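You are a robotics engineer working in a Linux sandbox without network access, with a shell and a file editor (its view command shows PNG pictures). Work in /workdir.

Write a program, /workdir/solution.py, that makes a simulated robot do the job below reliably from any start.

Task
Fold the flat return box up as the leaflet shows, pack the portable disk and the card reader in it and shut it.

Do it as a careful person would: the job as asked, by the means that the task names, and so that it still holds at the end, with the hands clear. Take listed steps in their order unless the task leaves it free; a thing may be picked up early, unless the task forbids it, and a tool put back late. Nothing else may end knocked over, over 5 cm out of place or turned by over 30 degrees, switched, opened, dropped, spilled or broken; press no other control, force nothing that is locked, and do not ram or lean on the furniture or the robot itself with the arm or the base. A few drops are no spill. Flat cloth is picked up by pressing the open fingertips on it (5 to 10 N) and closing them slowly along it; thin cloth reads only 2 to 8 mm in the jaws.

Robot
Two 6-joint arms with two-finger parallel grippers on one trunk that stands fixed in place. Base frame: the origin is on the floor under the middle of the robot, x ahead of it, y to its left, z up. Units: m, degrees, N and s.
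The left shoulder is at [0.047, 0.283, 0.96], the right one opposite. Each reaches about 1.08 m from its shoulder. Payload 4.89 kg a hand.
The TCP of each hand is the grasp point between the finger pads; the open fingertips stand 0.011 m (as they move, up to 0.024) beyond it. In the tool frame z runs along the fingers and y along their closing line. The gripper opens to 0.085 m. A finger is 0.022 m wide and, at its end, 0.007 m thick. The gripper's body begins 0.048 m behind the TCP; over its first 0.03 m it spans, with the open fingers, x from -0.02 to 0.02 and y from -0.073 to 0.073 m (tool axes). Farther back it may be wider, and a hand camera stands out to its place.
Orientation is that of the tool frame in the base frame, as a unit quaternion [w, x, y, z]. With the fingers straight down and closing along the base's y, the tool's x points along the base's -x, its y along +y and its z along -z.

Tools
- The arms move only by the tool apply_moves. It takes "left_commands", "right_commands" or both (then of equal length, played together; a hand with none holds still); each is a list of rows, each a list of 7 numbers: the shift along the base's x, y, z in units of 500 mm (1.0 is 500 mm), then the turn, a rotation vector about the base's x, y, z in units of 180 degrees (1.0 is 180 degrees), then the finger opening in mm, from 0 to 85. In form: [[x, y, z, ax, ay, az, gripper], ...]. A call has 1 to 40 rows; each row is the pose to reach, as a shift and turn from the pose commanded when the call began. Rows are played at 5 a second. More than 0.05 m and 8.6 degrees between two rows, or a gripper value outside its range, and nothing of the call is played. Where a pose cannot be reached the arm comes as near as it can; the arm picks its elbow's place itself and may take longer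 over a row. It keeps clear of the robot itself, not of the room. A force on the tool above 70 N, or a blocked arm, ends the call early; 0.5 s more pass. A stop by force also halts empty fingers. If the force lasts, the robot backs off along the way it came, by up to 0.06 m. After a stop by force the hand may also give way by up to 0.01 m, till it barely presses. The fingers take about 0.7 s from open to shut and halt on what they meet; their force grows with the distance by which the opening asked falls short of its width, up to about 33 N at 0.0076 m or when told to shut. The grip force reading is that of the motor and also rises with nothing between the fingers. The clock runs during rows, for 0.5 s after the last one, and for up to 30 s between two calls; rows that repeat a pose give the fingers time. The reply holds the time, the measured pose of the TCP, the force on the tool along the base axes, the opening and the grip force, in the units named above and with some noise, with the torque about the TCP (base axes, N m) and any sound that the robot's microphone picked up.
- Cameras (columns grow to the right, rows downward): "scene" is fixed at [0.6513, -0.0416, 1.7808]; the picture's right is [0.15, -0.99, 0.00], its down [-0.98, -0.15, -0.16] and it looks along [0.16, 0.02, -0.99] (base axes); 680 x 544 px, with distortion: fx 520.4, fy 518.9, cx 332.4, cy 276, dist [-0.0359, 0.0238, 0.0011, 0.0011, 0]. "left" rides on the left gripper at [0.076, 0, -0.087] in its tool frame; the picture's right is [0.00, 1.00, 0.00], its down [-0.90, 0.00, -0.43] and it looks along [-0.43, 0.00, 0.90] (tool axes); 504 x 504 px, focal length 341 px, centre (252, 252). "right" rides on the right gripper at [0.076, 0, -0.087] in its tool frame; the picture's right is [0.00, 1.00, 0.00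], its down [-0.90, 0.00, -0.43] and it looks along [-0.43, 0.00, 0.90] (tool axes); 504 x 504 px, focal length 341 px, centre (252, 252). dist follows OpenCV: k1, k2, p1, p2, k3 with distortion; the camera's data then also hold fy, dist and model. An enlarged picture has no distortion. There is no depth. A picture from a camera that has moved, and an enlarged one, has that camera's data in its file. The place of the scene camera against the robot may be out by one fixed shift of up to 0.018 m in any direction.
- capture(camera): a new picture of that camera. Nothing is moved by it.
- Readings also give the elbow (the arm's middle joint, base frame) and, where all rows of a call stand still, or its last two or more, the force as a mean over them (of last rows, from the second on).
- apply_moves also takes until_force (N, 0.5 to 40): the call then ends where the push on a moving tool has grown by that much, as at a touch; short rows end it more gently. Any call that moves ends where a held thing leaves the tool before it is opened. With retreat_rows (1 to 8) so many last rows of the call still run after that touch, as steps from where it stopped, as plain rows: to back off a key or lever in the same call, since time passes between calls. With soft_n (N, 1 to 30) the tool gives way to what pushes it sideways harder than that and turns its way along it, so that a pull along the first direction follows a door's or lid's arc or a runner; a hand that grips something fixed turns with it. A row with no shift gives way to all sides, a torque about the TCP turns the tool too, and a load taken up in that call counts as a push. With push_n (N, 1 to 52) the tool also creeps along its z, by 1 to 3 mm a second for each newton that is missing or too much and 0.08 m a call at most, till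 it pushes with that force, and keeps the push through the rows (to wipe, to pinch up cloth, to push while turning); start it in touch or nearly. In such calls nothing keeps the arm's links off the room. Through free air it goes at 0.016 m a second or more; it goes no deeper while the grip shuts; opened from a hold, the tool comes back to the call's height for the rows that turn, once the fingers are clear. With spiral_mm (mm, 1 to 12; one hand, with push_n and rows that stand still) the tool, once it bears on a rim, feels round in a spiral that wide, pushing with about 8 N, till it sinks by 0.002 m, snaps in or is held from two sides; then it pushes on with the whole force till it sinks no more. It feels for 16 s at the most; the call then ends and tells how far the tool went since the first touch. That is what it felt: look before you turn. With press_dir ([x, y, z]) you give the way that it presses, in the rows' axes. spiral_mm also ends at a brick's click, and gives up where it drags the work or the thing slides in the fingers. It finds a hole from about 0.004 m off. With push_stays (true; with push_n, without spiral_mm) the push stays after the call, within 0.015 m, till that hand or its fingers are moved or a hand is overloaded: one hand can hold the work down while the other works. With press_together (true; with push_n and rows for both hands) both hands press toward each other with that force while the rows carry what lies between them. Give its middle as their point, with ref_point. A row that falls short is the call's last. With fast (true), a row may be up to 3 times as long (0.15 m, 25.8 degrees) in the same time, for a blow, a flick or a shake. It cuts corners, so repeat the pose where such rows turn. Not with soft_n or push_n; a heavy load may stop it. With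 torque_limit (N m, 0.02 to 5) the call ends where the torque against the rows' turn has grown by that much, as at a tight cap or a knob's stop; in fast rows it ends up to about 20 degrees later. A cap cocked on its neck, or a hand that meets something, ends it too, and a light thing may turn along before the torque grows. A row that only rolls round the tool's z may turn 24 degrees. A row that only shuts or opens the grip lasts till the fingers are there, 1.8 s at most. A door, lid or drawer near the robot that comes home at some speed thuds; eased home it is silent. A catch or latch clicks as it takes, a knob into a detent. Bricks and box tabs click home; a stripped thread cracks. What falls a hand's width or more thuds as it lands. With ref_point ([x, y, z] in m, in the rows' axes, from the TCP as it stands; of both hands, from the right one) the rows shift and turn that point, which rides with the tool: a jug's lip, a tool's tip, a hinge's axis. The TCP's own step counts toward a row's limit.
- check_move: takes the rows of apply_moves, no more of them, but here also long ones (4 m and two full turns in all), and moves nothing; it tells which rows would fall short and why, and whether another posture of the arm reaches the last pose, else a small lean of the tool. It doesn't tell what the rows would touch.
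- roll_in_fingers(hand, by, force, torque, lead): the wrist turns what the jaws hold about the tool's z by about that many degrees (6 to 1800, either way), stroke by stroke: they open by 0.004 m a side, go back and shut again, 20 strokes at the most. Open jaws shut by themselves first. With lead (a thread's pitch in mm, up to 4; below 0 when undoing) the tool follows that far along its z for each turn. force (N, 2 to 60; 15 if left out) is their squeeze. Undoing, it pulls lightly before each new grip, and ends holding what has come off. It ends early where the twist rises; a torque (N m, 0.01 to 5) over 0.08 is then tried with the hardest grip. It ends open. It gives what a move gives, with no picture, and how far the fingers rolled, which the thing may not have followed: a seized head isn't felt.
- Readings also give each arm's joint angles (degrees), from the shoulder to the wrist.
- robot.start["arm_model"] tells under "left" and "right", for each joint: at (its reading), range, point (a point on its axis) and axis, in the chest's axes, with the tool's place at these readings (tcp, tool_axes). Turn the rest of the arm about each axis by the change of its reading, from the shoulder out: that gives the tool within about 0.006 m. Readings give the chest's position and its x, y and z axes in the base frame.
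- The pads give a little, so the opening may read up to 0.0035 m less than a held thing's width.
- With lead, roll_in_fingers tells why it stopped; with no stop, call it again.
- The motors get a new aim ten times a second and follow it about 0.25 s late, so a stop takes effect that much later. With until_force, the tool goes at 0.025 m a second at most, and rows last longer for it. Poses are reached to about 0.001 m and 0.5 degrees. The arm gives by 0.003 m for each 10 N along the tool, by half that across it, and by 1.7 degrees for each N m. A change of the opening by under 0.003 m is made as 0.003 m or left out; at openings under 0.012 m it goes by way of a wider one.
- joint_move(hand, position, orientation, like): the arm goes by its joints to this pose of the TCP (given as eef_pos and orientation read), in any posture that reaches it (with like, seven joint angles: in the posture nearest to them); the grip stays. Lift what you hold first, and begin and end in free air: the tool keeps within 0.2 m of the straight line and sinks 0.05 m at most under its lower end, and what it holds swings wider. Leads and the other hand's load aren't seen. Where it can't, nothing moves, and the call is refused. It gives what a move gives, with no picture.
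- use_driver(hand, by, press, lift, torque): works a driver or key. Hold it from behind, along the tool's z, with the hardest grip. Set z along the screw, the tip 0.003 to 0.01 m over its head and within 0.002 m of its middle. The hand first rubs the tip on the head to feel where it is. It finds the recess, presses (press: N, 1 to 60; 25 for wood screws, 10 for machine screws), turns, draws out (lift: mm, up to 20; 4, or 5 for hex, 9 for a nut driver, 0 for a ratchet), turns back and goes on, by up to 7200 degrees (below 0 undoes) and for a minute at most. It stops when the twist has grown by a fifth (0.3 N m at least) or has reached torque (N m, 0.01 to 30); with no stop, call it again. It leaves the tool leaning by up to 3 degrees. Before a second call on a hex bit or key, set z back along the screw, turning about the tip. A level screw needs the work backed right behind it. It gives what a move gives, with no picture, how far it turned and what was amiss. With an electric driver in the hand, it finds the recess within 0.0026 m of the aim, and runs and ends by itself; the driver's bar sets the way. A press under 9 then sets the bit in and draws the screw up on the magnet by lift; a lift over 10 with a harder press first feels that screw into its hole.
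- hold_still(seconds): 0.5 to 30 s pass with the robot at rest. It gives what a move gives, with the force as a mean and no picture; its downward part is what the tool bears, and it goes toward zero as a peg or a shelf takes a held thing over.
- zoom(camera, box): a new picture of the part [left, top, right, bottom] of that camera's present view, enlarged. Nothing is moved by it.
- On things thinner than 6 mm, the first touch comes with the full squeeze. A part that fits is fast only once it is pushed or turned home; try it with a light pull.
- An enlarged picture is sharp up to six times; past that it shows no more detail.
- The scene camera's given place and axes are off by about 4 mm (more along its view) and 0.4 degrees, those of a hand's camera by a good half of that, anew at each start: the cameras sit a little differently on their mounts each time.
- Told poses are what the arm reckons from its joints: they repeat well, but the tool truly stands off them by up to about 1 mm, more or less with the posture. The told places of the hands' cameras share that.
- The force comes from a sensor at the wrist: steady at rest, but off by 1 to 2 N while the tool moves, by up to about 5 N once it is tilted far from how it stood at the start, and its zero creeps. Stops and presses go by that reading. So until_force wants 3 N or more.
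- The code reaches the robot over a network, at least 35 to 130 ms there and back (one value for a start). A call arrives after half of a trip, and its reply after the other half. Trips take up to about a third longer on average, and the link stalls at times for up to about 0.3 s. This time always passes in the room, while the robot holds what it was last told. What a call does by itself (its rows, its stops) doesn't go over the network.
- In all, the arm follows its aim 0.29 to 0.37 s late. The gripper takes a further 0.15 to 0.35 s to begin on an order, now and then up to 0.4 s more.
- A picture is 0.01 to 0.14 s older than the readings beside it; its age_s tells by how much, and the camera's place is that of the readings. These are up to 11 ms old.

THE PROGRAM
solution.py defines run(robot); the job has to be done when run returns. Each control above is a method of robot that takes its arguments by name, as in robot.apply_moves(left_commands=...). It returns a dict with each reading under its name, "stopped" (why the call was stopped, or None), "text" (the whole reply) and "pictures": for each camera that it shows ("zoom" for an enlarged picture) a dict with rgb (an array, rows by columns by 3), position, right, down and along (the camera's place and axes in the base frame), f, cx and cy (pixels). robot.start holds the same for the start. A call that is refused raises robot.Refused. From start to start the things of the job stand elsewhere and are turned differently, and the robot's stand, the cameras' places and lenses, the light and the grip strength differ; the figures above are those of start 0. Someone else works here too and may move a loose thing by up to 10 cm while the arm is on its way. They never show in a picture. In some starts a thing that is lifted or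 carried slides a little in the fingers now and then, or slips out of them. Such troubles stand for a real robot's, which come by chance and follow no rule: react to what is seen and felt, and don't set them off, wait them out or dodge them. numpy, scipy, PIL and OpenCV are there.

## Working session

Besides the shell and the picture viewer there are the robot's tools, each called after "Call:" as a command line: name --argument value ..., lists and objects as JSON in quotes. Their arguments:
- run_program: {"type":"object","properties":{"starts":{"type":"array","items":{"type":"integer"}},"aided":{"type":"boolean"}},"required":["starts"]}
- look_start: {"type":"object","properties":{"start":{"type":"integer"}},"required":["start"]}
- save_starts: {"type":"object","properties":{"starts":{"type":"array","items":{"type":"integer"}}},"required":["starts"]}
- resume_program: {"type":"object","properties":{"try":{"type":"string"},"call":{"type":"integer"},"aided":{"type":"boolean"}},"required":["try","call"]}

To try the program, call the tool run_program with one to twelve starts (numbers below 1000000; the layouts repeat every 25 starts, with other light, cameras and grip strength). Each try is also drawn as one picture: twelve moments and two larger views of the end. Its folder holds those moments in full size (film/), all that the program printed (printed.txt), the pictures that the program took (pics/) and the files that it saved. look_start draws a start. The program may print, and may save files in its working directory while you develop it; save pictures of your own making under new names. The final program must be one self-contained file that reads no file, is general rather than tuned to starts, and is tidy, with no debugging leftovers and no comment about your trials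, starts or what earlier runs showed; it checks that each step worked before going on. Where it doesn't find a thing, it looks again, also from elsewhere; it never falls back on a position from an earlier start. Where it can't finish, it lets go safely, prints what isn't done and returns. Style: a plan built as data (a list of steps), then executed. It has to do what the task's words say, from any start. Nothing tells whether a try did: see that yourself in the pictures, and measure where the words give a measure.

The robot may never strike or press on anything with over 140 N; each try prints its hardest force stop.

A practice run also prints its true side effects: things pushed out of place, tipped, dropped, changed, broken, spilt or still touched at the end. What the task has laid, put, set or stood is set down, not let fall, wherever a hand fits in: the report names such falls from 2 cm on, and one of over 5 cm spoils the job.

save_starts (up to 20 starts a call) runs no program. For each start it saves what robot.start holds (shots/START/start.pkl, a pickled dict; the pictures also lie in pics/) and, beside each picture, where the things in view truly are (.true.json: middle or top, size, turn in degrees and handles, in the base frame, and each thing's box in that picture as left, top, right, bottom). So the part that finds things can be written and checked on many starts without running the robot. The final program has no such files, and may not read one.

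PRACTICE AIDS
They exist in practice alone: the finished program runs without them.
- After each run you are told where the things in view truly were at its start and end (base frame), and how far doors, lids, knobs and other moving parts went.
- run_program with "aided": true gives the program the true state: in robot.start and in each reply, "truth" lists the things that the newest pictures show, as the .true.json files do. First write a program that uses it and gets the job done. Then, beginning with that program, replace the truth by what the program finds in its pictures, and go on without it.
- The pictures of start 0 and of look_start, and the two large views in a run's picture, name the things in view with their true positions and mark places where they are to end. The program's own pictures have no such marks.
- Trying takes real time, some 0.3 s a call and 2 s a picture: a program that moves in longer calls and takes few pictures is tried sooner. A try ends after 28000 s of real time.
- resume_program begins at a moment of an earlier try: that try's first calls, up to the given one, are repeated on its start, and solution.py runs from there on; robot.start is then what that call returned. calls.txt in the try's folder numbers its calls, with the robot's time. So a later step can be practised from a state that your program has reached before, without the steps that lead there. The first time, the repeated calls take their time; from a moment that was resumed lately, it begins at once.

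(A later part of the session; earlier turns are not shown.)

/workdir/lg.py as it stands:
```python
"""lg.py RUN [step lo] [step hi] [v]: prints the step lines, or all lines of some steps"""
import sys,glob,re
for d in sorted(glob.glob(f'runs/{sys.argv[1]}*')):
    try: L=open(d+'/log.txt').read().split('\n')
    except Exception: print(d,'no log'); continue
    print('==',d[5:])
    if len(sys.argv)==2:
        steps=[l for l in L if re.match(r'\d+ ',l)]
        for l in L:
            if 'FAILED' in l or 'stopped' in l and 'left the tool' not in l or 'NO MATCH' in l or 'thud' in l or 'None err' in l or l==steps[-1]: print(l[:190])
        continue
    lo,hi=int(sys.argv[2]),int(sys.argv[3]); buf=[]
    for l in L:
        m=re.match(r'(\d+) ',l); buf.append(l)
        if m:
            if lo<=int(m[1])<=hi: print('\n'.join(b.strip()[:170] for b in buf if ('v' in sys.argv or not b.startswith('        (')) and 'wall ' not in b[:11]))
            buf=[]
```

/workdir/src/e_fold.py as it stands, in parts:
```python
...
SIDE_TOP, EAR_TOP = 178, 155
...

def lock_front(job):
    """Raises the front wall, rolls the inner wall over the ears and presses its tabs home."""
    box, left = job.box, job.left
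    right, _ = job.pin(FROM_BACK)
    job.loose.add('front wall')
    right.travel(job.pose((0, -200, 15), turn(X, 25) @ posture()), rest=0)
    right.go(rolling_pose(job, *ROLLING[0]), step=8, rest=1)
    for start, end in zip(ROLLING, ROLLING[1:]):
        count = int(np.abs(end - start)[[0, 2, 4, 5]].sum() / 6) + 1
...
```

```bash
cd /workdir; python3 lg.py 043 13 13 v | tail -22 | cut -c1-130; for s in 0 22 4; do echo == $s; python3 lg.py 042_start$s 1 3 v | grep sweep | awk 'NR%2==1'; python3 lg.py 042_start$s 6 6 | tail -1;  python3 lg.py 042_start$s 9 9 v | grep -A1 -E "lock_front r|heard|stopped" | grep -v '^--' | sed 's/lock_front //' | paste -sd' ' | sed 's/ (/\n(/g' | cut -c1-140; done; python3 lg.py 042_start18 6 6 | tail -1
```

```text
T bw -0 iw 93 lid 0 lf 65 wt 86 moved [ 0.5 -0.5  0.1]
(192) rise r [ -2.5 155.4  33.9] F [ 1.3 -0.8 -0.9] gap 0.0
T bw -0 iw 93 lid 0 lf 65 wt 86 moved [ 0.5 -0.5  0.1]
(196) travel r [ 0.2 14.9 11.6] F [ 0.9 -0.2 -0.2] gap 0.0
T bw -0 lid 0 lf 65 wt 86 moved [ 0.5 -0.5  0.1]
(200) press r [ 0.1 15.2  8.3] F [-6.4 -4.2 26.3] gap 0.0
T bw 0 iw 93 lid -0 lf 65 wt 86 moved [ 0.6 -0.4  0.1]
(204) travel l [ -0.7 149.8 190. ] F [ 0.1 -0.8 -0.3] gap 0.0
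T bw 0 iw 93 lid -0 lf 65 wt 86 moved [ 0.6 -0.4  0.1]
[208] match l f 66 lw 87 rw 88 [768.8 125.1   0.3] err [ 0.2  0.3 -0. ] | fw 90 iw 93 lbe 78 llw 87 ls 89 lf 65 rbe 78 rlw 87 rs 8
(209) travel l [  0.4 310.1  84.2] F [-2.4 -0.3 -0.4] gap 40.2
T bw 0 iw 93 lid -0 lf 65 wt 86 moved [-0.1 -0.2  0.1]
(213) lift_lid l [  0.7 280.9  20.2] F [-2.5 -0.8 -0.2] gap 40.2
T bw 0 lid -0 lf 65 wt 86 moved [-0.1 -0.2  0.1]
(217) set_jaws l [  1.3 280.8  20.1] F [-1.1 -1.2  0.2] gap 2.7
T bw 0 lid -0 lf 66 wt 86 moved [-0.1  0.1  0.1]
(221) go l [  1.3 278.9  37.4] F [-1.3 -7.  -2.2] gap 2.7
T bw 4 iw 93 lid 2 lf 64 wt 86 moved [ 0.4 -0.1  0.4]
(225) go l [ -0.1 180.5 175. ] F [  4.8  -5.4 -14.4] gap 3.1
T bw 25 iw 104 lid 37 lf 49 wt 75 moved [0.4 1.3 0.5]
[229] stopped: stopped in row 3 (right hand): the force on the tool passed its limit at 70 N (the readings are from after the
13 raise the lid FAILED [229] Trouble('the left hand was stopped in row 3 (right hand): the force on the tool passed its limit ') 
== 0
(33) sweep l [-61.4  25.   16.5] F [-13.1   1.7  22.4] gap 0.0
(59) sweep l [63.7 26.  18.4] F [ 9.5  0.7 22.3] gap 0.0
6 he sides upright [94] 250s room 61 err [-0.2  0.4  0.3] | lbe 77 lfe 79 ls 84 rbe 77 rfe 75 rs 82
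(138) r [   0.2 -139.4   24.7] F [-0.9 -2.9  1.1] gap 0.0 T fw 5 iw 87 lfe 79 ls 84 rfe 75 rs 82 wt 8 moved [ 1.4  0.  -0.3]
(142) r [   0.6 -122.1   45.6] F [ 0.2 -3.7  0.9] gap 0.0 T fw 29 iw 86 lfe 79 ls 84 rfe 75 rs 82 wt 9 moved [ 1.3  0.1 -0.3]
(146) r [  0.3 -92.5  66.4] F [ 0.6 -3.4  2. ] gap 0.0 T fw 60 iw 78 lfe 82 ls 80 rfe 80 rs 77 wt 8 moved [ 1.4  0.2 -0.3]
(150) r [ -0.3 -63.6  71.8] F [ 1.5 -3.3  1.8] gap 0.0 T fw 82 iw 73 lfe 88 ls 79 rfe 87 rs 76 wt 7 moved [ 1.5  0.2 -0.3]
(154) r [  0.4 -44.5  71.6] F [ 2.  -3.6  2.8] gap 0.0 T fw 91 iw 72 lfe 96 ls 79 rfe 96 rs 76 wt 6 moved [ 1.5  0.3 -0.2]
(158) r [  1.1 -66.6  67.6] F [-0.5 -0.8  2.8] gap 44.8 T fw 84 iw 80 lfe 88 ls 79 rfe 88 rs 77 wt 7 moved [ 1.5  0.3 -0.2]
(162) r [  1.  -63.2  52.9] F [2.6 0.5 3.7] gap 48.4 T fw 85 iw 82 lfe 88 ls 79 rfe 88 rs 77 wt 7 moved [ 1.5  0.3 -0.2]
(166) r [  0.7 -60.1  48.7] F [ 0.3  2.9 18.6] gap 43.9 T fw 86 iw 93 lfe 89 ls 79 rfe 90 rs 79 wt 6 moved [ 1.7  0.3 -0.1] [170] stopped: s
(right hand): the held thing left the tool; the commanded pose is now the measured one
(171) r [  0.7 -62.6  33.4] F [2.  1.  7.9] gap 32.4 T fw 90 iw 120 lfe 90 ls 84 rfe 90 rs 84 wt 13 moved [ 1.7  0.2 -0.3]
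(175) r [  0.5 -65.6  29.6] F [-0.2  1.9 13.1] gap 24.8 T fw 90 iw 120 lfe 90 ls 86 rfe 90 rs 86 wt 32 moved [ 1.7  0.2 -0.3] [179] stopped:
(right hand): the held thing left the tool; the commanded pose is now the measured one
(180) r [  0.3 -73.3  14.9] F [2.4 3.7 1.2] gap 13.1 T fw 90 iw 122 lfe 90 ls 88 rfe 90 rs 88 wt 55 moved [ 2.2  0.2 -0.3]
(184) r [  0.2 -73.   14.6] F [0.3 2.2 0.5] gap 9.2 T fw 90 iw 121 lfe 90 ls 88 rfe 90 rs 88 wt 58 moved [ 2.2  0.2 -0.3] [208] heard click,
(208) set_jaws r [  0.  -73.6  14.3] F [ 0.3 -4.6  0.6] gap 12.4
(224) r [  1.  -73.6  14.4] F [-1.6 -0.7  4.1] gap 9.2 T fw 90 iw 92 lfe 90 ls 89 rfe 90 rs 89 wt 88 moved [ 2.8 -0.6  0.2]
== 22
(32) sweep l [-62.2  24.8  14.8] F [-19.   -0.6  34.6] gap 0.0
(60) sweep l [61.2 24.6 14.9] F [-2.2  0.6 32.2] gap 0.0
6 he sides upright [95] 248s room 61 err [ 1.8 -1.1  0.2] | lbe 76 lfe 78 ls 88 rbe 78 rfe 75 rs 86
(146) r [   0.1 -139.2   24.6] F [-1.6 -3.9  0.4] gap 0.0 T fw 5 iw 83 lfe 78 ls 88 rfe 75 rs 86 wt 13 moved [-1.2  0.3 -0.1]
(150) r [   0.3 -121.9   46.5] F [-1.2 -4.  -0.3] gap 0.0 T fw 30 iw 81 lfe 78 ls 86 rfe 76 rs 84 wt 13 moved [-1.3  0.4 -0.1]
(154) r [ -0.2 -91.4  67.1] F [-0.6 -3.   0.7] gap 0.0 T fw 62 iw 72 lfe 84 ls 82 rfe 82 rs 79 wt 12 moved [-1.   0.4 -0.1]
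(158) r [ -0.2 -62.9  72.3] F [-1.2 -2.3  1.2] gap 0.0 T fw 83 iw 66 lfe 88 ls 81 rfe 88 rs 78 wt 11 moved [-1.   0.5 -0.1]
(162) r [ -0.7 -43.9  70.6] F [-1.1 -1.2  1.1] gap 0.0 T fw 91 iw 69 lfe 91 ls 81 rfe 92 rs 78 wt 11 moved [-1.   0.5 -0.1]
(166) r [ -0.1 -66.2  67.9] F [-0.3 -0.3  1.4] gap 45.7 T fw 85 iw 75 lfe 88 ls 81 rfe 88 rs 78 wt 11 moved [-1.   0.5 -0.1]
(170) r [  0.5 -62.9  52.9] F [-2.2  0.1  2.4] gap 49.3 T fw 86 iw 76 lfe 89 ls 81 rfe 89 rs 78 wt 12 moved [-1.   0.5 -0.1]
(174) r [  0.4 -60.3  44.5] F [-2.3  3.3 11.9] gap 43.2 T fw 88 iw 96 lfe 89 ls 81 rfe 89 rs 80 wt 10 moved [-1.   0.5 -0.1]
(178) r [  0.2 -62.   35.3] F [0.1 5.1 8. ] gap 34.6 T fw 90 iw 112 lfe 90 ls 83 rfe 90 rs 83 wt 16 moved [-0.7  0.5 -0.1]
(182) r [  0.  -66.1  29.1] F [-2.6  0.9 11.9] gap 24.5 T fw 90 iw 116 lfe 90 ls 86 rfe 90 rs 86 wt 36 moved [-0.6  0.5 -0.1] [186] stopped:
(right hand): the held thing left the tool; the commanded pose is now the measured one
(187) r [ -0.2 -73.9  15.1] F [-0.2  4.7  1.1] gap 13.3 T fw 90 iw 122 lfe 90 ls 88 rfe 90 rs 88 wt 56 moved [-0.5  0.4 -0.2]
(191) r [ -0.2 -73.3  14.7] F [-2.   3.4  0.7] gap 9.4 T fw 90 iw 121 lfe 90 ls 88 rfe 90 rs 88 wt 59 moved [-0.6  0.4 -0.2] [215] heard cli
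(215) set_jaws r [  0.4 -74.5  14.2] F [-1.1 -1.7 -0.2] gap 11.5
(231) r [ -0.5 -73.6  14. ] F [-0.5 -0.5 -0.1] gap 9.7 T fw 90 iw 93 lfe 90 ls 89 rfe 90 rs 89 wt 87 moved [-0.2  0.3 -0.2]
== 4
(32) sweep r [-61.9 -24.9  16.1] F [-16.    1.9  22.3] gap 0.0
(58) sweep l [61.9 25.2 16.2] F [ 4.1 -0.1 26. ] gap 0.0
6 he sides upright [93] 244s room 60 err [0.5 0.  0. ] | lbe 83 lfe 85 ls 86 rbe 84 rfe 81 rs 84
(137) r [   0.3 -139.    24.7] F [ 0.8 -4.4  0.2] gap 0.0 T fw 5 iw 90 lfe 84 ls 86 rfe 81 rs 84 wt 9 moved [-0.4 -0.2 -0.1]
(141) r [   0.7 -121.2   46.4] F [-0.  -4.8 -0.1] gap 0.0 T fw 30 iw 88 lfe 84 ls 86 rfe 81 rs 84 wt 10 moved [-0.3 -0.2 -0. ]
(145) r [  0.2 -91.4  67.1] F [ 0.6 -3.   1.4] gap 0.0 T fw 60 iw 80 lfe 85 ls 85 rfe 83 rs 82 wt 9 moved [-0.3  0.1 -0. ]
(149) r [  0.3 -63.1  72.6] F [ 2.  -1.5  2. ] gap 0.0 T fw 79 iw 77 lfe 88 ls 85 rfe 87 rs 81 wt 7 moved [-0.3  0.1 -0. ]
(153) r [  0.1 -43.8  70.8] F [ 0.9 -1.2  1.1] gap 0.0 T fw 90 iw 75 lfe 90 ls 85 rfe 90 rs 81 wt 7 moved [-0.2  0.1 -0.1]
(157) r [  0.4 -66.2  68.1] F [-0.8  0.1  2.2] gap 45.6 T fw 84 iw 82 lfe 89 ls 84 rfe 88 rs 81 wt 7 moved [-0.2  0.1 -0.1]
(161) r [  0.7 -62.5  52.8] F [ 1.1 -0.8  1.9] gap 48.8 T fw 84 iw 84 lfe 89 ls 84 rfe 88 rs 81 wt 8 moved [ 0.   0.1 -0. ] [165] stopped: s
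(right hand): the held thing left the tool; the commanded pose is now the measured one
(166) r [  0.8 -61.6  37. ] F [2.8 1.  3. ] gap 41.3 T fw 88 iw 108 lfe 89 ls 84 rfe 89 rs 83 wt 10 moved [ 0.   0.1 -0. ] [170] stopped: st
(right hand): the held thing left the tool; the commanded pose is now the measured one
(171) r [  0.3 -63.5  31.5] F [1.8 2.2 4.7] gap 32.8 T fw 90 iw 122 lfe 90 ls 85 rfe 90 rs 85 wt 11 moved [0.4 0.1 0.1]
(175) r [  0.2 -67.3  26.5] F [0.3 0.3 8. ] gap 22.2 T fw 90 iw 126 lfe 90 ls 87 rfe 90 rs 87 wt 32 moved [0.4 0.1 0. ] [179] stopped: stopp
(right hand): the held thing left the tool; the commanded pose is now the measured one
(180) r [ -0.4 -73.8  16.2] F [0.5 4.  3.4] gap 12.5 T fw 90 iw 122 lfe 90 ls 88 rfe 90 rs 88 wt 55 moved [ 0.6  0.1 -0.1]
(184) r [ -0.3 -73.9  15.8] F [-0.5  1.5  2.9] gap 9.4 T fw 90 iw 122 lfe 90 ls 88 rfe 90 rs 88 wt 58 moved [ 0.6  0.1 -0.1] [208] heard cli
(208) set_jaws r [  0.4 -73.9  14.1] F [ 1.  -2.3  0.4] gap 12.5
(224) r [  0.6 -73.3  14.1] F [-0.6 -0.2  1.5] gap 9.4 T fw 90 iw 94 lfe 90 ls 89 rfe 90 rs 89 wt 87 moved [1.8 0.6 0.2]
6 he sides upright [94] 244s room 59 err [ 0.9 -2.   0. ] | lbe 77 lfe 77 ls 86 rbe 79 rfe 75 rs 84
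```

```bash
cd /workdir; sed -i 's/^SIDE_TOP, EAR_TOP = .*/SIDE_TOP, EAR_TOP = 180, 180/' src/e_fold.py
cat > x1.py <<'E'
VAR={4:dict(EAR_TOP=180),8:dict(EAR_TOP=190),9:dict(EAR_TOP=180),16:dict(EAR_TOP=190),23:dict(EAR_TOP=200),1:dict(EAR_TOP=185)}
TRACE={13:'bw lid lf iw wt lbe rbe'.split(),17:'bw lid lf llw rlw'.split()}
SPLIT=8
E
python3 build.py loud=0 extra=x1.py
```

```text
(no output)
```

Call:
run_program --starts '[4,8,9,16,23,1]' --aided true

```text
start 4: the program ran to its end; ended at 663 s after 387 calls; force stops 0; side effects: return box flap is still touched; picture: runs/044_start4/film.png
truly, at the start (base frame, m): flat return box middle [0.823, 0.153, 0.741], turned 41.0 degrees; portable disk middle [0.842, -0.132, 0.748], turned -28.0 degrees; flat return box inside top [0.822, 0.154, 0.743], turned 41.0 degrees; card reader middle [1.021, -0.198, 0.748], turned -165.0 degrees; flat return box left lid wing middle [0.608, 0.237, 0.741], turned to 0.0 degrees (shut 90.0, open 0.0); flat return box lid flap middle [0.63, 0.375, 0.741], turned to 0.0 degrees (shut 90.0, open 0.0); flat return box lid middle [0.691, 0.305, 0.741], turned to -0.0 degrees (shut 90.0, open 0.0); flat return box left back ear middle [0.667, 0.153, 0.741], turned to 0.0 degrees (shut 90.0, open 0.0); flat return box back wall middle [0.755, 0.231, 0.741], turned to -0.0 degrees (shut 90.0, open 0.0); flat return box right lid wing middle [0.77, 0.377, 0.741], turned to 0.0 degrees (shut 90.0, open 0.0); flat return box left side middle [0.734, 0.075, 0.741], turned to 0.0 degrees (shut 90.0, open 0.0); flat return box right back ear middle [0.845, 0.307, 0.741], turned to 0.0 degrees (shut 90.0, open 0.0)
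truly, at the end (base frame, m): flat return box middle [0.771, 0.073, 0.741], turned 2.0 degrees; portable disk middle [0.819, 0.081, 0.751], turned -86.0 degrees; flat return box inside top [0.771, 0.075, 0.743], turned 2.0 degrees; card reader middle [0.747, 0.076, 0.751], turned -89.0 degrees; flat return box lid flap middle [0.769, 0.147, 0.946], turned to -3.2 degrees (shut 90.0, open 0.0); flat return box lid middle [0.769, 0.166, 0.855], turned to 47.4 degrees (shut 90.0, open 0.0); flat return box right lid wing middle [0.857, 0.147, 0.854], turned to 87.6 degrees (shut 90.0, open 0.0); flat return box left lid wing middle [0.681, 0.143, 0.854], turned to 87.2 degrees (shut 90.0, open 0.0); flat return box back wall middle [0.769, 0.165, 0.763], turned to 54.6 degrees (shut 90.0, open 0.0); flat return box right back ear middle [0.832, 0.149, 0.769], turned to 87.6 degrees (shut 90.0, open 0.0); flat return box left back ear middle [0.707, 0.146, 0.769], turned to 87.1 degrees (shut 90.0, open 0.0); flat return box right side middle [0.863, 0.076, 0.768], turned to 89.0 degrees (shut 90.0, open 0.0); flat return box left side middle [0.679, 0.071, 0.768], turned to 89.0 degrees (shut 90.0, open 0.0); flat return box wall top middle [0.773, 0.0, 0.795], turned to 85.6 degrees (shut 90.0, open 0.0); flat return box inner wall middle [0.773, 0.003, 0.769], turned to 93.6 degrees (shut 90.0, open 0.0); flat return box front wall middle [0.773, -0.004, 0.768], turned to 89.5 degrees (shut 90.0, open 0.0)
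truly, parts that move: flat return box left lid wing turns from 90 (shut) to 0 (open) degrees: 0 at the start, 0 to 166.5 on the way, 87.2 at the end; flat return box lid flap turns from 90 (shut) to 0 (open) degrees: 0 at the start, -57.5 to 128.2 on the way, -3.2 at the end; flat return box lid turns from 90 (shut) to 0 (open) degrees: -0 at the start, -0.2 to 77.7 on the way, 47.4 at the end; flat return box left back ear turns from 90 (shut) to 0 (open) degrees: 0 at the start, -78.8 to 90.1 on the way, 87.1 at the end; flat return box back wall turns from 90 (shut) to 0 (open) degrees: -0 at the start, -0.5 to 90.5 on the way, 54.6 at the end; flat return box right lid wing turns from 90 (shut) to 0 (open) degrees: 0 at the start, 0 to 167.6 on the way, 87.6 at the end; flat return box left side turns from 90 (shut) to 0 (open) degrees: 0 at the start, 0 to 161.6 on the way, 89 at the end; flat return box right back ear turns from 90 (shut) to 0 (open) degrees: 0 at the start, -78.4 to 90.1 on the way, 87.6 at the end

start 8: the program ran to its end; ended at 678 s after 316 calls; force stops 0; side effects: none; picture: runs/044_start8/film.png
truly, at the start (base frame, m): flat return box middle [0.81, 0.241, 0.741], turned -148.0 degrees; portable disk middle [0.782, -0.095, 0.748], turned -90.0 degrees; flat return box inside top [0.811, 0.24, 0.743], turned -148.0 degrees; card reader middle [0.915, -0.113, 0.748], turned -31.0 degrees; flat return box right front ear middle [0.656, 0.265, 0.741], turned to -0.0 degrees (shut 90.0, open 0.0); flat return box right side middle [0.71, 0.179, 0.741], turned to -0.0 degrees (shut 90.0, open 0.0); flat return box inner wall middle [0.724, 0.379, 0.741], turned to -0.0 degrees (shut 90.0, open 0.0);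 flat return box wall top middle [0.739, 0.354, 0.741], turned to -0.0 degrees (shut 90.0, open 0.0); flat return box front wall middle [0.755, 0.329, 0.741], turned to -0.0 degrees (shut 90.0, open 0.0); flat return box right back ear middle [0.765, 0.092, 0.741], turned to 0.0 degrees (shut 90.0, open 0.0)
truly, at the end (base frame, m): flat return box middle [0.77, 0.123, 0.741], turned 0.0 degrees; portable disk middle [0.817, 0.127, 0.751], turned -85.0 degrees; flat return box inside top [0.77, 0.125, 0.743], turned 0.0 degrees; card reader middle [0.915, -0.113, 0.748], turned -31.0 degrees; flat return box lid flap middle [0.77, 0.369, 0.86], turned to 63.0 degrees (shut 90.0, open 0.0); flat return box left lid wing middle [0.682, 0.301, 0.822], turned to 86.8 degrees (shut 90.0, open 0.0); flat return box lid middle [0.77, 0.308, 0.803], turned to 0.1 degrees (shut 90.0, open 0.0); flat return box right lid wing middle [0.858, 0.3, 0.822], turned to 87.5 degrees (shut 90.0, open 0.0); flat return box wall top middle [0.769, 0.049, 0.795], turned to 86.0 degrees (shut 90.0, open 0.0); flat return box front wall middle [0.769, 0.046, 0.768], turned to 89.5 degrees (shut 90.0, open 0.0); flat return box inner wall middle [0.769, 0.053, 0.769], turned to 93.2 degrees (shut 90.0, open 0.0); flat return box left back ear middle [0.707, 0.197, 0.769], turned to 88.3 degrees (shut 90.0, open 0.0); flat return box back wall middle [0.77, 0.223, 0.755], turned to 29.6 degrees (shut 90.0, open 0.0); flat return box right side middle [0.861, 0.123, 0.768], turned to 89.0 degrees (shut 90.0, open 0.0); flat return box right back ear middle [0.832, 0.197, 0.769], turned to 88.6 degrees (shut 90.0, open 0.0); flat return box left side middle [0.678, 0.123, 0.768], turned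 to 89.0 degrees (shut 90.0, open 0.0)
truly, parts that move: flat return box right front ear turns from 90 (shut) to 0 (open) degrees: -0 at the start, -77.9 to 90.4 on the way, 89.6 at the end; flat return box right side turns from 90 (shut) to 0 (open) degrees: -0 at the start, -0 to 161.1 on the way, 89 at the end; flat return box inner wall turns from 90 (shut) to 0 (open) degrees: -0 at the start, -0.2 to 125.6 on the way, 93.2 at the end; flat return box wall top turns from 90 (shut) to 0 (open) degrees: -0 at the start, -0 to 88 on the way, 86 at the end; flat return box front wall turns from 90 (shut) to 0 (open) degrees: -0 at the start, -0 to 90.5 on the way, 89.5 at the end; flat return box right back ear turns from 90 (shut) to 0 (open) degrees: 0 at the start, -73.6 to 88.7 on the way, 88.6 at the end; flat return box left front ear turns from 90 (shut) to 0 (open) degrees: -0 at the start, -78.9 to 90 on the way, 89.6 at the end; flat return box back wall turns from 90 (shut) to 0 (open) degrees: -0 at the start, -0.9 to 78.3 on the way, 29.6 at the end

start 9: the program ran to its end; ended at 695 s after 392 calls; force stops 0; side effects: none; picture: runs/044_start9/film.png
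truly, at the start (base frame, m): flat return box middle [0.827, 0.224, 0.741], turned -2.0 degrees; portable disk middle [0.829, -0.18, 0.748], turned -21.0 degrees; flat return box inside top [0.827, 0.226, 0.743], turned -2.0 degrees; card reader middle [0.813, -0.044, 0.748], turned -60.0 degrees; flat return box left back ear middle [0.712, 0.33, 0.741], turned to 0.0 degrees (shut 90.0, open 0.0); flat return box left side middle [0.709, 0.228, 0.741], turned to 0.0 degrees (shut 90.0, open 0.0); flat return box left lid wing middle [0.726, 0.432, 0.741], turned to 0.0 degrees (shut 90.0, open 0.0); flat return box left front ear middle [0.706, 0.125, 0.741], turned to -0.0 degrees (shut 90.0, open 0.0); flat return box back wall middle [0.83, 0.327, 0.741], turned to -0.0 degrees (shut 90.0, open 0.0); flat return box lid middle [0.833, 0.425, 0.741], turned to 0.0 degrees (shut 90.0, open 0.0); flat return box lid flap middle [0.836, 0.519, 0.741], turned to 0.0 degrees (shut 90.0, open 0.0); flat return box front wall middle [0.824, 0.121, 0.741], turned to -0.0 degrees (shut 90.0, open 0.0); flat return box wall top middle [0.823, 0.091, 0.741], turned to -0.0 degrees (shut 90.0, open 0.0); flat return box inner wall middle [0.822, 0.061, 0.741], turned to -0.0 degrees (shut 90.0, open 0.0)
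truly, at the end (base frame, m): flat return box wall top middle [0.771, 0.047, 0.795], turned to 85.7 degrees (shut 90.0, open 0.0); laser pickup middle [0.728, 0.8, 0.745], turned -80.0 degrees; flat return box back wall middle [0.769, 0.197, 0.768], turned to 90.2 degrees (shut 90.0, open 0.0); flat return box front wall middle [0.771, 0.044, 0.768], turned to 89.5 degrees (shut 90.0, open 0.0); flat return box inner wall middle [0.771, 0.051, 0.769], turned to 93.5 degrees (shut 90.0, open 0.0); flat return box lid flap middle [0.771, 0.054, 0.772], turned to 90.2 degrees (shut 90.0, open 0.0)
truly, parts that move: flat return box left back ear turns from 90 (shut) to 0 (open) degrees: 0 at the start, -78.8 to 90.1 on the way, 90.1 at the end; flat return box left side turns from 90 (shut) to 0 (open) degrees: 0 at the start, 0 to 161.7 on the way, 89.2 at the end; flat return box left lid wing turns from 90 (shut) to 0 (open) degrees: 0 at the start, 0 to 165 on the way, 87.9 at the end; flat return box left front ear turns from 90 (shut) to 0 (open) degrees: -0 at the start, -78.8 to 90.1 on the way, 90 at the end; flat return box back wall turns from 90 (shut) to 0 (open) degrees: -0 at the start, -1.1 to 90.5 on the way, 90.2 at the end; flat return box lid turns from 90 (shut) to 0 (open) degrees: 0 at the start, -0.2 to 90 on the way, 90 at the end; flat return box lid flap turns from 90 (shut) to 0 (open) degrees: 0 at the start, 0 to 128.9 on the way, 90.2 at the end; flat return box front wall turns from 90 (shut) to 0 (open) degrees: -0 at the start, -0 to 90.5 on the way, 89.5 at the end
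Done.

start 16: the program ran to its end; ended at 592 s after 288 calls; force stops 0; side effects: none; picture: runs/044_start16/film.png
truly, at the start (base frame, m): flat return box middle [0.812, 0.089, 0.741], turned 1.0 degrees; portable disk middle [0.843, -0.249, 0.748], turned -138.0 degrees; flat return box inside top [0.812, 0.091, 0.743], turned 1.0 degrees; card reader middle [1.024, -0.329, 0.748], turned -61.0 degrees; flat return box inner wall middle [0.814, -0.073, 0.741], turned to -0.0 degrees (shut 90.0, open 0.0); flat return box left front ear middle [0.695, -0.015, 0.741], turned to -0.0 degrees (shut 90.0, open 0.0); laser pickup middle [0.728, 0.65, 0.745], turned -80.0 degrees; flat return box wall top middle [0.813, -0.044, 0.741], turned to -0.0 degrees (shut 90.0, open 0.0); flat return box front wall middle [0.813, -0.014, 0.741], turned to -0.0 degrees (shut 90.0, open 0.0)
truly, at the end (base frame, m): flat return box middle [0.769, 0.123, 0.741], turned 0.0 degrees; portable disk middle [0.818, 0.126, 0.751], turned 95.0 degrees; flat return box inside top [0.769, 0.125, 0.743], turned 0.0 degrees; card reader middle [0.932, -0.185, 0.748], turned -116.0 degrees; flat return box lid flap middle [0.769, 0.367, 0.861], turned to 65.1 degrees (shut 90.0, open 0.0); flat return box left lid wing middle [0.681, 0.3, 0.823], turned to 87.1 degrees (shut 90.0, open 0.0); flat return box lid middle [0.769, 0.308, 0.804], turned to 0.0 degrees (shut 90.0, open 0.0); flat return box right lid wing middle [0.857, 0.301, 0.823], turned to 86.7 degrees (shut 90.0, open 0.0); flat return box left back ear middle [0.707, 0.197, 0.769], turned to 88.0 degrees (shut 90.0, open 0.0); flat return box back wall middle [0.769, 0.223, 0.755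], turned to 29.9 degrees (shut 90.0, open 0.0); flat return box right back ear middle [0.832, 0.197, 0.769], turned to 88.6 degrees (shut 90.0, open 0.0); flat return box left side middle [0.678, 0.123, 0.768], turned to 89.0 degrees (shut 90.0, open 0.0); flat return box right side middle [0.861, 0.123, 0.768], turned to 89.0 degrees (shut 90.0, open 0.0); flat return box wall top middle [0.77, 0.049, 0.795], turned to 85.7 degrees (shut 90.0, open 0.0); flat return box inner wall middle [0.77, 0.053, 0.769], turned to 93.6 degrees (shut 90.0, open 0.0); flat return box front wall middle [0.77, 0.046, 0.768], turned to 89.5 degrees (shut 90.0, open 0.0)
truly, parts that move: flat return box inner wall turns from 90 (shut) to 0 (open) degrees: -0 at the start, -0.2 to 124.9 on the way, 93.6 at the end; flat return box left front ear turns from 90 (shut) to 0 (open) degrees: -0 at the start, -78.8 to 90.1 on the way, 89.6 at the end; flat return box wall top turns from 90 (shut) to 0 (open) degrees: -0 at the start, -0 to 87.5 on the way, 85.7 at the end; flat return box front wall turns from 90 (shut) to 0 (open) degrees: -0 at the start, -0 to 90.5 on the way, 89.5 at the end; flat return box left lid wing turns from 90 (shut) to 0 (open) degrees: 0 at the start, 0 to 166.2 on the way, 87.1 at the end; flat return box lid flap turns from 90 (shut) to 0 (open) degrees: 0 at the start, 0 to 129.1 on the way, 65.1 at the end; flat return box lid turns from 90 (shut) to 0 (open) degrees: 0 at the start, -0.2 to 7.6 on the way, 0 at the end; flat return box left back ear turns from 90 (shut) to 0 (open) degrees: 0 at the start, -78.8 to 88.8 on the way, 88 at the end

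start 23: the program ran to its end; ended at 583 s after 294 calls; force stops 0; side effects: none; picture: runs/044_start23/film.png
truly, at the start (base frame, m): flat return box middle [0.78, 0.157, 0.741], turned 17.0 degrees; portable disk middle [0.759, -0.179, 0.748], turned -176.0 degrees; flat return box inside top [0.779, 0.159, 0.743], turned 17.0 degrees; card reader middle [1.009, -0.125, 0.748], turned -66.0 degrees; flat return box left front ear middle [0.698, 0.024, 0.741], turned to -0.0 degrees (shut 90.0, open 0.0); flat return box lid flap middle [0.692, 0.438, 0.741], turned to 0.0 degrees (shut 90.0, open 0.0); flat return box lid middle [0.72, 0.349, 0.741], turned to 0.0 degrees (shut 90.0, open 0.0); flat return box left lid wing middle [0.616, 0.32, 0.741], turned to 0.0 degrees (shut 90.0, open 0.0); flat return box right lid wing middle [0.821, 0.384, 0.741], turned to 0.0 degrees (shut 90.0, open 0.0); flat return box back wall middle [0.749, 0.256, 0.741], turned to -0.0 degrees (shut 90.0, open 0.0); flat return box left back ear middle [0.636, 0.22, 0.741], turned to 0.0 degrees (shut 90.0, open 0.0); flat return box left side middle [0.667, 0.122, 0.741], turned to 0.0 degrees (shut 90.0, open 0.0); flat return box right back ear middle [0.862, 0.29, 0.741], turned to 0.0 degrees (shut 90.0, open 0.0); flat return box inner wall middle [0.828, 0.002, 0.741], turned to -0.0 degrees (shut 90.0, open 0.0); flat return box wall top middle [0.819, 0.03, 0.741], turned to -0.0 degrees (shut 90.0, open 0.0); flat return box front wall middle [0.81, 0.058, 0.741], turned to -0.0 degrees (shut 90.0, open 0.0)
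truly, at the end (base frame, m): flat return box middle [0.743, 0.122, 0.741], turned 0.0 degrees; portable disk middle [0.789, 0.124, 0.751], turned 96.0 degrees; flat return box inside top [0.743, 0.124, 0.743], turned 0.0 degrees; card reader middle [1.009, -0.125, 0.748], turned -66.0 degrees; flat return box lid flap middle [0.742, 0.367, 0.86], turned to 67.0 degrees (shut 90.0, open 0.0); flat return box left lid wing middle [0.655, 0.3, 0.822], turned to 87.5 degrees (shut 90.0, open 0.0); flat return box lid middle [0.743, 0.308, 0.803], turned to 0.1 degrees (shut 90.0, open 0.0); flat return box wall top middle [0.743, 0.049, 0.795], turned to 85.7 degrees (shut 90.0, open 0.0); flat return box right lid wing middle [0.831, 0.301, 0.822], turned to 86.9 degrees (shut 90.0, open 0.0); flat return box front wall middle [0.743, 0.046, 0.768], turned to 89.5 degrees (shut 90.0, open 0.0); flat return box inner wall middle [0.743, 0.053, 0.769], turned to 93.5 degrees (shut 90.0, open 0.0); flat return box back wall middle [0.743, 0.222, 0.755], turned to 29.4 degrees (shut 90.0, open 0.0); flat return box left back ear middle [0.68, 0.196, 0.769], turned to 88.9 degrees (shut 90.0, open 0.0); flat return box right side middle [0.835, 0.123, 0.768], turned to 89.0 degrees (shut 90.0, open 0.0); flat return box right back ear middle [0.805, 0.196, 0.769], turned to 88.7 degrees (shut 90.0, open 0.0); flat return box left side middle [0.651, 0.122, 0.768], turned to 89.0 degrees (shut 90.0, open 0.0)
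truly, parts that move: flat return box left front ear turns from 90 (shut) to 0 (open) degrees: -0 at the start, -78.8 to 90 on the way, 89.6 at the end; flat return box lid flap turns from 90 (shut) to 0 (open) degrees: 0 at the start, 0 to 130.5 on the way, 67 at the end; flat return box lid turns from 90 (shut) to 0 (open) degrees: 0 at the start, -0.2 to 7.7 on the way, 0.1 at the end; flat return box left lid wing turns from 90 (shut) to 0 (open) degrees: 0 at the start, 0 to 167.6 on the way, 87.5 at the end; flat return box right lid wing turns from 90 (shut) to 0 (open) degrees: 0 at the start, 0 to 166.3 on the way, 86.9 at the end; flat return box back wall turns from 90 (shut) to 0 (open) degrees: -0 at the start, -0.9 to 78.4 on the way, 29.4 at the end; flat return box left back ear turns from 90 (shut) to 0 (open) degrees: 0 at the start, -78.8 to 89.5 on the way, 88.9 at the end; flat return box left side turns from 90 (shut) to 0 (open) degrees: 0 at the start, 0 to 161.8 on the way, 89 at the end

start 1: the program ran to its end; ended at 654 s after 382 calls; force stops 0; side effects: return box flap is still touched; picture: runs/044_start1/film.png
truly, at the start (base frame, m): flat return box middle [0.786, 0.054, 0.741], turned -22.0 degrees; portable disk middle [0.771, -0.181, 0.748], turned -24.0 degrees; flat return box inside top [0.787, 0.055, 0.743], turned -22.0 degrees; card reader middle [0.995, -0.183, 0.748], turned -131.0 degrees; flat return box left back ear middle [0.715, 0.193, 0.741], turned to 0.0 degrees (shut 90.0, open 0.0); flat return box left lid wing middle [0.763, 0.283, 0.741], turned to 0.0 degrees (shut 90.0, open 0.0); flat return box lid middle [0.862, 0.24, 0.741], turned to 0.0 degrees (shut 90.0, open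 0.0); flat return box left side middle [0.677, 0.098, 0.741], turned to -0.0 degrees (shut 90.0, open 0.0); flat return box back wall middle [0.825, 0.149, 0.741], turned to -0.0 degrees (shut 90.0, open 0.0); flat return box lid flap middle [0.896, 0.327, 0.741], turned to 0.0 degrees (shut 90.0, open 0.0); flat return box left front ear middle [0.638, 0.003, 0.741], turned to -0.0 degrees (shut 90.0, open 0.0); flat return box right lid wing middle [0.962, 0.203, 0.741], turned to 0.0 degrees (shut 90.0, open 0.0); flat return box right back ear middle [0.934, 0.104, 0.741], turned to 0.0 degrees (shut 90.0, open 0.0); flat return box inner wall middle [0.725, -0.097, 0.741], turned to -0.0 degrees (shut 90.0, open 0.0); flat return box front wall middle [0.748, -0.042, 0.741], turned to -0.0 degrees (shut 90.0, open 0.0); flat return box right side middle [0.896, 0.009, 0.741], turned to -0.0 degrees (shut 90.0, open 0.0)
truly, at the end (base frame, m): flat return box middle [0.772, 0.085, 0.741], turned 1.0 degrees; portable disk middle [0.821, 0.092, 0.751], turned -88.0 degrees; flat return box inside top [0.772, 0.087, 0.743], turned 1.0 degrees; card reader middle [0.749, 0.092, 0.751], turned -90.0 degrees; flat return box lid flap middle [0.771, 0.161, 0.947], turned to -3.4 degrees (shut 90.0, open 0.0); flat return box lid middle [0.771, 0.178, 0.855], turned to 47.0 degrees (shut 90.0, open 0.0); flat return box left lid wing middle [0.683, 0.157, 0.854], turned to 86.1 degrees (shut 90.0, open 0.0); flat return box right lid wing middle [0.859, 0.159, 0.854], turned to 87.9 degrees (shut 90.0, open 0.0); flat return box back wall middle [0.771, 0.177, 0.763], turned to 54.4 degrees (shut 90.0, open 0.0); flat return box left back ear middle [0.708, 0.158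, 0.769], turned to 87.9 degrees (shut 90.0, open 0.0); flat return box right back ear middle [0.834, 0.16, 0.769], turned to 87.8 degrees (shut 90.0, open 0.0); flat return box left side middle [0.68, 0.084, 0.768], turned to 88.9 degrees (shut 90.0, open 0.0); flat return box right side middle [0.864, 0.087, 0.768], turned to 88.9 degrees (shut 90.0, open 0.0); flat return box wall top middle [0.773, 0.012, 0.795], turned to 83.7 degrees (shut 90.0, open 0.0); flat return box inner wall middle [0.773, 0.015, 0.769], turned to 95.5 degrees (shut 90.0, open 0.0); flat return box front wall middle [0.773, 0.008, 0.768], turned to 89.5 degrees (shut 90.0, open 0.0)
truly, parts that move: flat return box left back ear turns from 90 (shut) to 0 (open) degrees: 0 at the start, -78.9 to 90.1 on the way, 87.9 at the end; flat return box left lid wing turns from 90 (shut) to 0 (open) degrees: 0 at the start, 0 to 164.4 on the way, 86.1 at the end; flat return box lid turns from 90 (shut) to 0 (open) degrees: 0 at the start, -0.2 to 80.2 on the way, 47 at the end; flat return box left side turns from 90 (shut) to 0 (open) degrees: -0 at the start, -0 to 161.6 on the way, 88.9 at the end; flat return box back wall turns from 90 (shut) to 0 (open) degrees: -0 at the start, -0.4 to 90.5 on the way, 54.4 at the end; flat return box lid flap turns from 90 (shut) to 0 (open) degrees: 0 at the start, -56.9 to 127.5 on the way, -3.4 at the end; flat return box left front ear turns from 90 (shut) to 0 (open) degrees: -0 at the start, -78.8 to 90.6 on the way, 90.6 at the end; flat return box right lid wing turns from 90 (shut) to 0 (open) degrees: 0 at the start, 0 to 168 on the way, 87.9 at the end
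```

```bash
cd /workdir; python3 lg.py 044; for s in 4 9; do python3 lg.py 044_start$s 17 17 v | sed 's/ gap 0.0//' | paste -sd' ' | sed 's/ (/\n(/g' | cut -c1-140; done; for s in 4 8 9 16 23 1; do python3 lg.py 044_start$s 6 6 | tail -1; done; python3 lg.py 044_start16 16 16;  python3 lg.py 044_start23 16 16; python3 lg.py 044_start8 14 16 | cut -c1-100
```

```text
== 044_start1
   [376] NO MATCH l bw 88 f 88 lw 86 lid 92 rw 87 [769.3 124.9   0.2] err [-2.9 39.5 -0.6] | bw 50 fw 90 iw 96 lbe 88 llw 86 ls 89 lid 44 lf -6 rbe 88 rlw 88 rs 89 wt 84
   [377] NO MATCH l bw 88 f 88 lw 86 lid 92 rw 87 [769.3 124.9   0.2] err [-2.9 39.5 -0.6] | bw 50 fw 90 iw 96 lbe 88 llw 86 ls 89 lid 44 lf -6 rbe 88 rlw 88 rs 89 wt 84
17 shut the box FAILED [382] Trouble('the lid did not stay down') line [1121, 22]
== 044_start16
16 pack the card reader FAILED [288] Trouble('the right hand was stopped in row 15 (right hand): the held thing left the tool; the comm') line [1300, 1271, 1454]
== 044_start23
   [282] seen card reader None err  
   [286] seen card reader None err  
   [290] seen card reader None err  
16 pack the card reader FAILED [294] Trouble('the card reader cannot be pushed to a better place') line [1300, 1251, 1227]
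== 044_start4
   [39] NO MATCH l ls 95 [825.6 153.4  41.2] err [ 1.  -0.1 -0.1] | lbe -38 lfe -38 ls 85
   [381] NO MATCH l bw 88 f 88 lw 88 lid 92 rw 87 [770.  124.4   0.2] err [-1.2 51.  -1.3] | bw 49 fw 90 iw 94 lbe 87 llw 87 ls 89 lid 42 lf -6 rbe 88 rlw 88 rs 89 wt 86
17 shut the box FAILED [387] Trouble('the lid did not stay down') line [1121, 22]
== 044_start8
16 pack the card reader FAILED [316] Trouble('the card reader could not be gripped') line [1300, 1262]
== 044_start9
17 shut the box [384] 689s room 6 err [ 0.7  0.1 -0.5] | bw 90 fw 90 iw 94 llw 88 ls 89 lid 90 lf 90 rlw 88 rs 89 wt 86
== 044_start4
(292) travel r [  0.7 -65.7  67. ] F [ 0.9 -1.1 -0.5] T bw 29 llw 87 lid 0 lf 64 rlw 88 moved [-0.1  1.   0.2]
(296) press r [  0.7 -64.9  63.9] F [-5.  -2.  26.3] T bw 29 llw 87 lid 0 lf 64 rlw 88 moved [-0.1  1.2  0.2]
(300) travel l [  0.5  89.6 214.9] F [ 0.2 -0.7 -0.3] T bw 29 llw 87 lid 0 lf 63 rlw 88 moved [0.1 1.2 0.4] [304] match l bw 27 f 64 lw 88 l
(305) travel l [ -0.2 335.9  44.7] F [-1.7 -0.8 -0.3] T bw 29 llw 87 lid 0 lf 63 rlw 88 moved [-0.4 -0.8  0.1]
(309) go l [ -0.4 219.5 110.6] F [-2.  -0.1 -0.7] T bw 43 llw 87 lid 2 lf 63 rlw 88 moved [-0.2 -0.8 -0. ]
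(313) go l [ -0.6 147.4 158. ] F [-2.1  0.4 -0.9] T bw 66 llw 87 lid 6 lf 63 rlw 88 moved [-0.2 -0.8 -0. ]
(317) go l [ -0.7  87.7 118.3] F [-3.2  0.3  0.4] T bw 85 llw 87 lid 7 lf 63 rlw 88 moved [-0.2 -0.8 -0. ]
(321) go l [ -0.4  50.3 108.7] F [-2.1  1.4  1.4] T bw 90 llw 87 lid 30 lf 63 rlw 88 moved [-0.2 -1.  -0. ]
(325) go l [ -0.3  10.9 100.7] F [-2.8  1.5 -0.2] T bw 90 llw 87 lid 55 lf 63 rlw 88 moved [ 0.2 -1.  -0. ]
(329) shut r [ -1.7 -86.2 122.2] F [ 0.8 -0.8 -0.9] T bw 90 llw 87 lid 54 lf 63 rlw 88 moved [-0.4 -5.4  0.3]
(333) shut r [ -1.1 -77.1  91.4] F [ 1.1 -0.2  0.3] T bw 86 llw 87 lid 60 lf 94 rlw 88 moved [-0.4 -5.2  0.3]
(337) shut l [ 1.1 89.6 46.1] F [-4.7  3.9 10. ] T bw 76 llw 87 lid 29 lf 66 rlw 88 moved [ 0.2 -9.6  0.5]
(341) go r [ -1.2 -71.9  70. ] F [ 0.7 -0.3 -0.2] T bw 75 llw 87 lid 29 lf 66 rlw 88 moved [  0.4 -10.2   0.3]
(345) go r [ -1.1 -68.4  55.7] F [-0.4  5.1  8.3] T bw 74 llw 87 lid 29 lf 66 rlw 88 moved [  0.4 -10.6   0.3]
(349) go r [ -1.  -68.6  54.7] F [-0.5 11.9 18.9] T bw 74 llw 87 lid 29 lf 66 rlw 88 moved [  0.4 -11.2   0.3]
(353) shut l [ -0.5   0.5 110.1] F [-1.7  0.4 -0.3] T bw 90 llw 87 lid 47 lf 66 rlw 88 moved [ -0.2 -24.8   2. ]
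(357) shut l [ 0.3 -2.  98.1] F [-11.6  26.7  33.4] T bw 83 llw 87 lid 63 lf 44 rlw 88 moved [  0.2 -26.    2. ]
(361) shut r [  -1.2 -114.8   62.9] F [ 0.4 -0.7 -1.1] T bw 85 llw 87 lid 66 lf 5 rlw 88 moved [  0.8 -48.4   1.1]
(365) shut l [  0.1 -32.4  69.6] F [-5.9  2.3 23.2] T bw 90 llw 88 lid 78 lf -58 rlw 88 moved [  1.2 -51.    1.3]
(369) shut l [ -0.9 -32.8  87.4] F [-2.   0.3 -0.2] T bw 90 llw 87 lid 63 lf -12 rlw 88 moved [  1.2 -51.    1.3]
(373) travel r [ -91.4 -299.2  190.4] F [-0.2  0.3 -0.3] T bw 89 llw 87 lid 64 lf -7 rlw 88 moved [  1.2 -51.    1.3]
(377) travel l [ -0.1 129.7 190.2] F [ 0.2 -0.5 -0. ] T bw 49 llw 87 lid 42 lf -6 rlw 88 moved [  1.2 -51.    1.3] [381] NO MATCH l bw 88 f 
(383) travel l [ -0.   91.1 189.4] F [-0.1 -0.2 -0.1] T bw 55 llw 87 lid 47 lf -3 rlw 88 moved [-0.6  2.   0.2] [387] match l bw 47 f 88 lw 
== 044_start9
(295) travel r [ -0.2 -65.3  66.4] F [ 0.9 -0.2  2.5] T bw 30 llw 86 lid 0 lf 63 rlw 87 moved [0.1 0.2 0.3]
(299) press r [ -0.2 -65.   62.6] F [-5.3 -0.7 26.5] T bw 30 llw 86 lid 0 lf 63 rlw 87 moved [0.1 0.2 0.3]
(303) travel l [ -0.4  89.7 215.1] F [-0.7 -0.4  0.2] T bw 30 llw 86 lid -0 lf 63 rlw 87 moved [0.3 0.2 0.3] [307] match l bw 28 f 64 lw 87 
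(308) travel l [  0.3 335.2  44.9] F [-1.5  0.4  1. ] T bw 30 llw 86 lid -0 lf 63 rlw 87 moved [-0.6 -0.6  0.1]
(312) go l [  0.8 219.  111.4] F [-1.3  0.5  0.6] T bw 44 llw 86 lid 1 lf 63 rlw 87 moved [-0.6 -0.6  0.1]
(316) go l [  0.4 146.9 158.2] F [-1.5  0.4  0.1] T bw 66 llw 86 lid 5 lf 63 rlw 87 moved [-0.2 -0.6  0.1]
(320) go l [  0.4  87.2 118.2] F [-1.1  1.4  1.1] T bw 86 llw 86 lid 7 lf 63 rlw 87 moved [-0.  -0.6  0.2]
(324) go l [  0.5  49.6 108.6] F [-0.8  2.7  1.7] T bw 90 llw 86 lid 31 lf 63 rlw 87 moved [-0.  -0.6  0.2]
(328) go l [  0.5  10.2 100.9] F [-1.2  2.4  1.3] T bw 90 llw 87 lid 55 lf 63 rlw 87 moved [-0.  -0.6  0.2]
(332) shut r [ -0.6 -85.5 124.2] F [ 0.5 -0.5  1.8] T bw 90 llw 87 lid 55 lf 63 rlw 87 moved [-0.3 -2.7  0.5]
(336) shut r [ -1.  -77.3  93.8] F [ 0.9 -0.7  2.6] T bw 89 llw 87 lid 63 lf 83 rlw 87 moved [-0.2 -2.6  0.4]
(340) shut l [ 1.2 87.7 42. ] F [-1.   0.7  0.5] T bw 88 llw 87 lid 63 lf 83 rlw 87 moved [-0.2 -2.6  0.4]
(344) go r [ -1.1 -72.2  72.9] F [ 1.7 -2.4  3. ] T bw 86 llw 87 lid 72 lf 100 rlw 87 moved [-0.2 -2.6  0.4]
(348) go r [ -0.6 -70.7  58.7] F [-1.7 -2.  11.1] T bw 86 llw 88 lid 77 lf 105 rlw 88 moved [-0.2 -2.6  0.4]
(352) go r [  0.4 -73.8  57.1] F [-1.4 -1.4 22.3] T bw 86 llw 88 lid 77 lf 100 rlw 88 moved [-0.2 -2.6  0.4]
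(356) shut l [ -0.1  -0.3 110.9] F [-1.   0.1  0.8] T bw 86 llw 88 lid 77 lf 99 rlw 88 moved [-0.2 -2.4  0.6]
(360) shut l [  0.3 -11.9  82.7] F [-0.6  1.7  2.7] T bw 86 llw 88 lid 77 lf 99 rlw 88 moved [-0.2 -2.4  0.6]
(364) shut r [  -1.1 -113.8   65.9] F [ 0.8 -0.3  1.8] T bw 86 llw 88 lid 78 lf 93 rlw 88 moved [-0.2 -2.4  0.6]
(368) shut l [  0.9 -33.4  59.1] F [-0.8 -0.5  2.3] T bw 90 llw 88 lid 90 lf 90 rlw 88 moved [-0.2 -2.4  0.6]
(372) shut l [  0.4 -34.   88.4] F [-1.2  0.3  0.5] T llw 88 lid 90 lf 90 rlw 88 moved [ 0.  -2.3  0.5]
(376) travel r [ -90.2 -300.4  190.1] F [0.4 0.4 0.1] T llw 88 lid 90 lf 90 rlw 88 moved [ 0.  -2.3  0.5]
(380) travel l [  0.2 130.  190. ] F [-1.1 -0.2 -0.2] T bw 90 llw 88 lid 90 lf 90 rlw 88 moved [-0.2 -2.4  0.6] [384] match l bw 90 f 88 lw 
6 he sides upright [96] 248s room 59 err [0.8 0.4 0.1] | lbe 87 lfe 87 ls 86 rbe 88 rfe 86 rs 85
6 he sides upright [102] 271s room 60 err [-0.3 -0.1 -0. ] | lbe 88 lfe 89 ls 86 rbe 88 rfe 88 rs 85
6 he sides upright [93] 244s room 61 err [ 0.9  0.3 -0.1] | lbe 87 lfe 87 ls 86 rbe 87 rfe 86 rs 85
6 he sides upright [93] 242s room 60 err [ 0.8 -1.5 -0. ] | lbe 88 lfe 89 ls 86 rbe 89 rfe 88 rs 85
6 he sides upright [96] 244s room 61 err [ 0.4 -0.7 -0.2] | lbe 89 lfe 89 ls 85 rbe 84 rfe 89 rs 84
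6 he sides upright [93] 242s room 60 err [ 0.8 -1.5 -0. ] | lbe 88 lfe 89 ls 86 rbe 89 rfe 88 rs 85
== 044_start16
[274] seen card reader [1024.1 -328.   -61.2] err [ 0.1  1.  -0.2]
[280] seen card reader [ 998.  -342.8  -61.1] err [-0.   0.2 -0.1]
[286] stopped: stopped in row 15 (right hand): the held thing left the tool; the commanded pose is now the measured one
16 pack the card reader FAILED [288] Trouble('the right hand was stopped in row 15 (right hand): the held thing left the tool; the comm') line [1300, 1271, 1454]
== 044_start23
[282] seen card reader None err
[286] seen card reader None err
[290] seen card reader None err
[294] seen card reader [1006.8 -126.3  -66.1] err [-2.2 -1.3 -0.1]
16 pack the card reader FAILED [294] Trouble('the card reader cannot be pushed to a better place') line [1300, 1251, 1227]
== 044_start8
[267] seen portable disk [782.  -95.7 -90.1] err [-0.  -0.7 -0.1]
[278] match r bw 29 f 64 lw 88 lid 0 rw 85 [769.1 121.5  -0.2] err [-0.5 -1.5 -0.1] | bw 30 fw 90 iw
[278] seen portable disk [792. 127. -90.] err [1. 2. 0.] in box [22.8  5.6  0. ]
14 he portable disk [278] 557s room 108 err [-0.5 -1.5 -0.1] | bw 30 fw 90 iw 93 lbe 88 llw 87 ls 89
[284] match r bw 29 f 64 lw 88 lid 0 rw 85 [769.4 121.6  -0.3] err [-0.2 -1.4 -0.1] | bw 30 fw 90 iw
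[284] seen portable disk [819. 127. -85.] err [2. 0. 0.] in box [49.6  5.6  0. ]
15  beside the disk [284] 570s room 180 err [-0.2 -1.4 -0.1] | bw 30 fw 90 iw 93 lbe 88 llw 87 ls 89
[286] seen card reader [ 914.7 -112.4  -31.2] err [-0.3  0.6 -0.2]
[292] seen card reader [ 914.8 -112.4  -31.2] err [-0.2  0.6 -0.2]
[298] seen card reader [ 914.8 -112.3  -31.2] err [-0.2  0.7 -0.2]
[304] seen card reader [ 914.9 -112.1  -31.2] err [-0.1  0.9 -0.2]
[310] seen card reader [ 914.9 -112.4  -31.1] err [-0.1  0.6 -0.1]
[316] seen card reader [ 914.9 -112.2  -31.1] err [-0.1  0.8 -0.1]
16 pack the card reader FAILED [316] Trouble('the card reader could not be gripped') line [1300, 126
```

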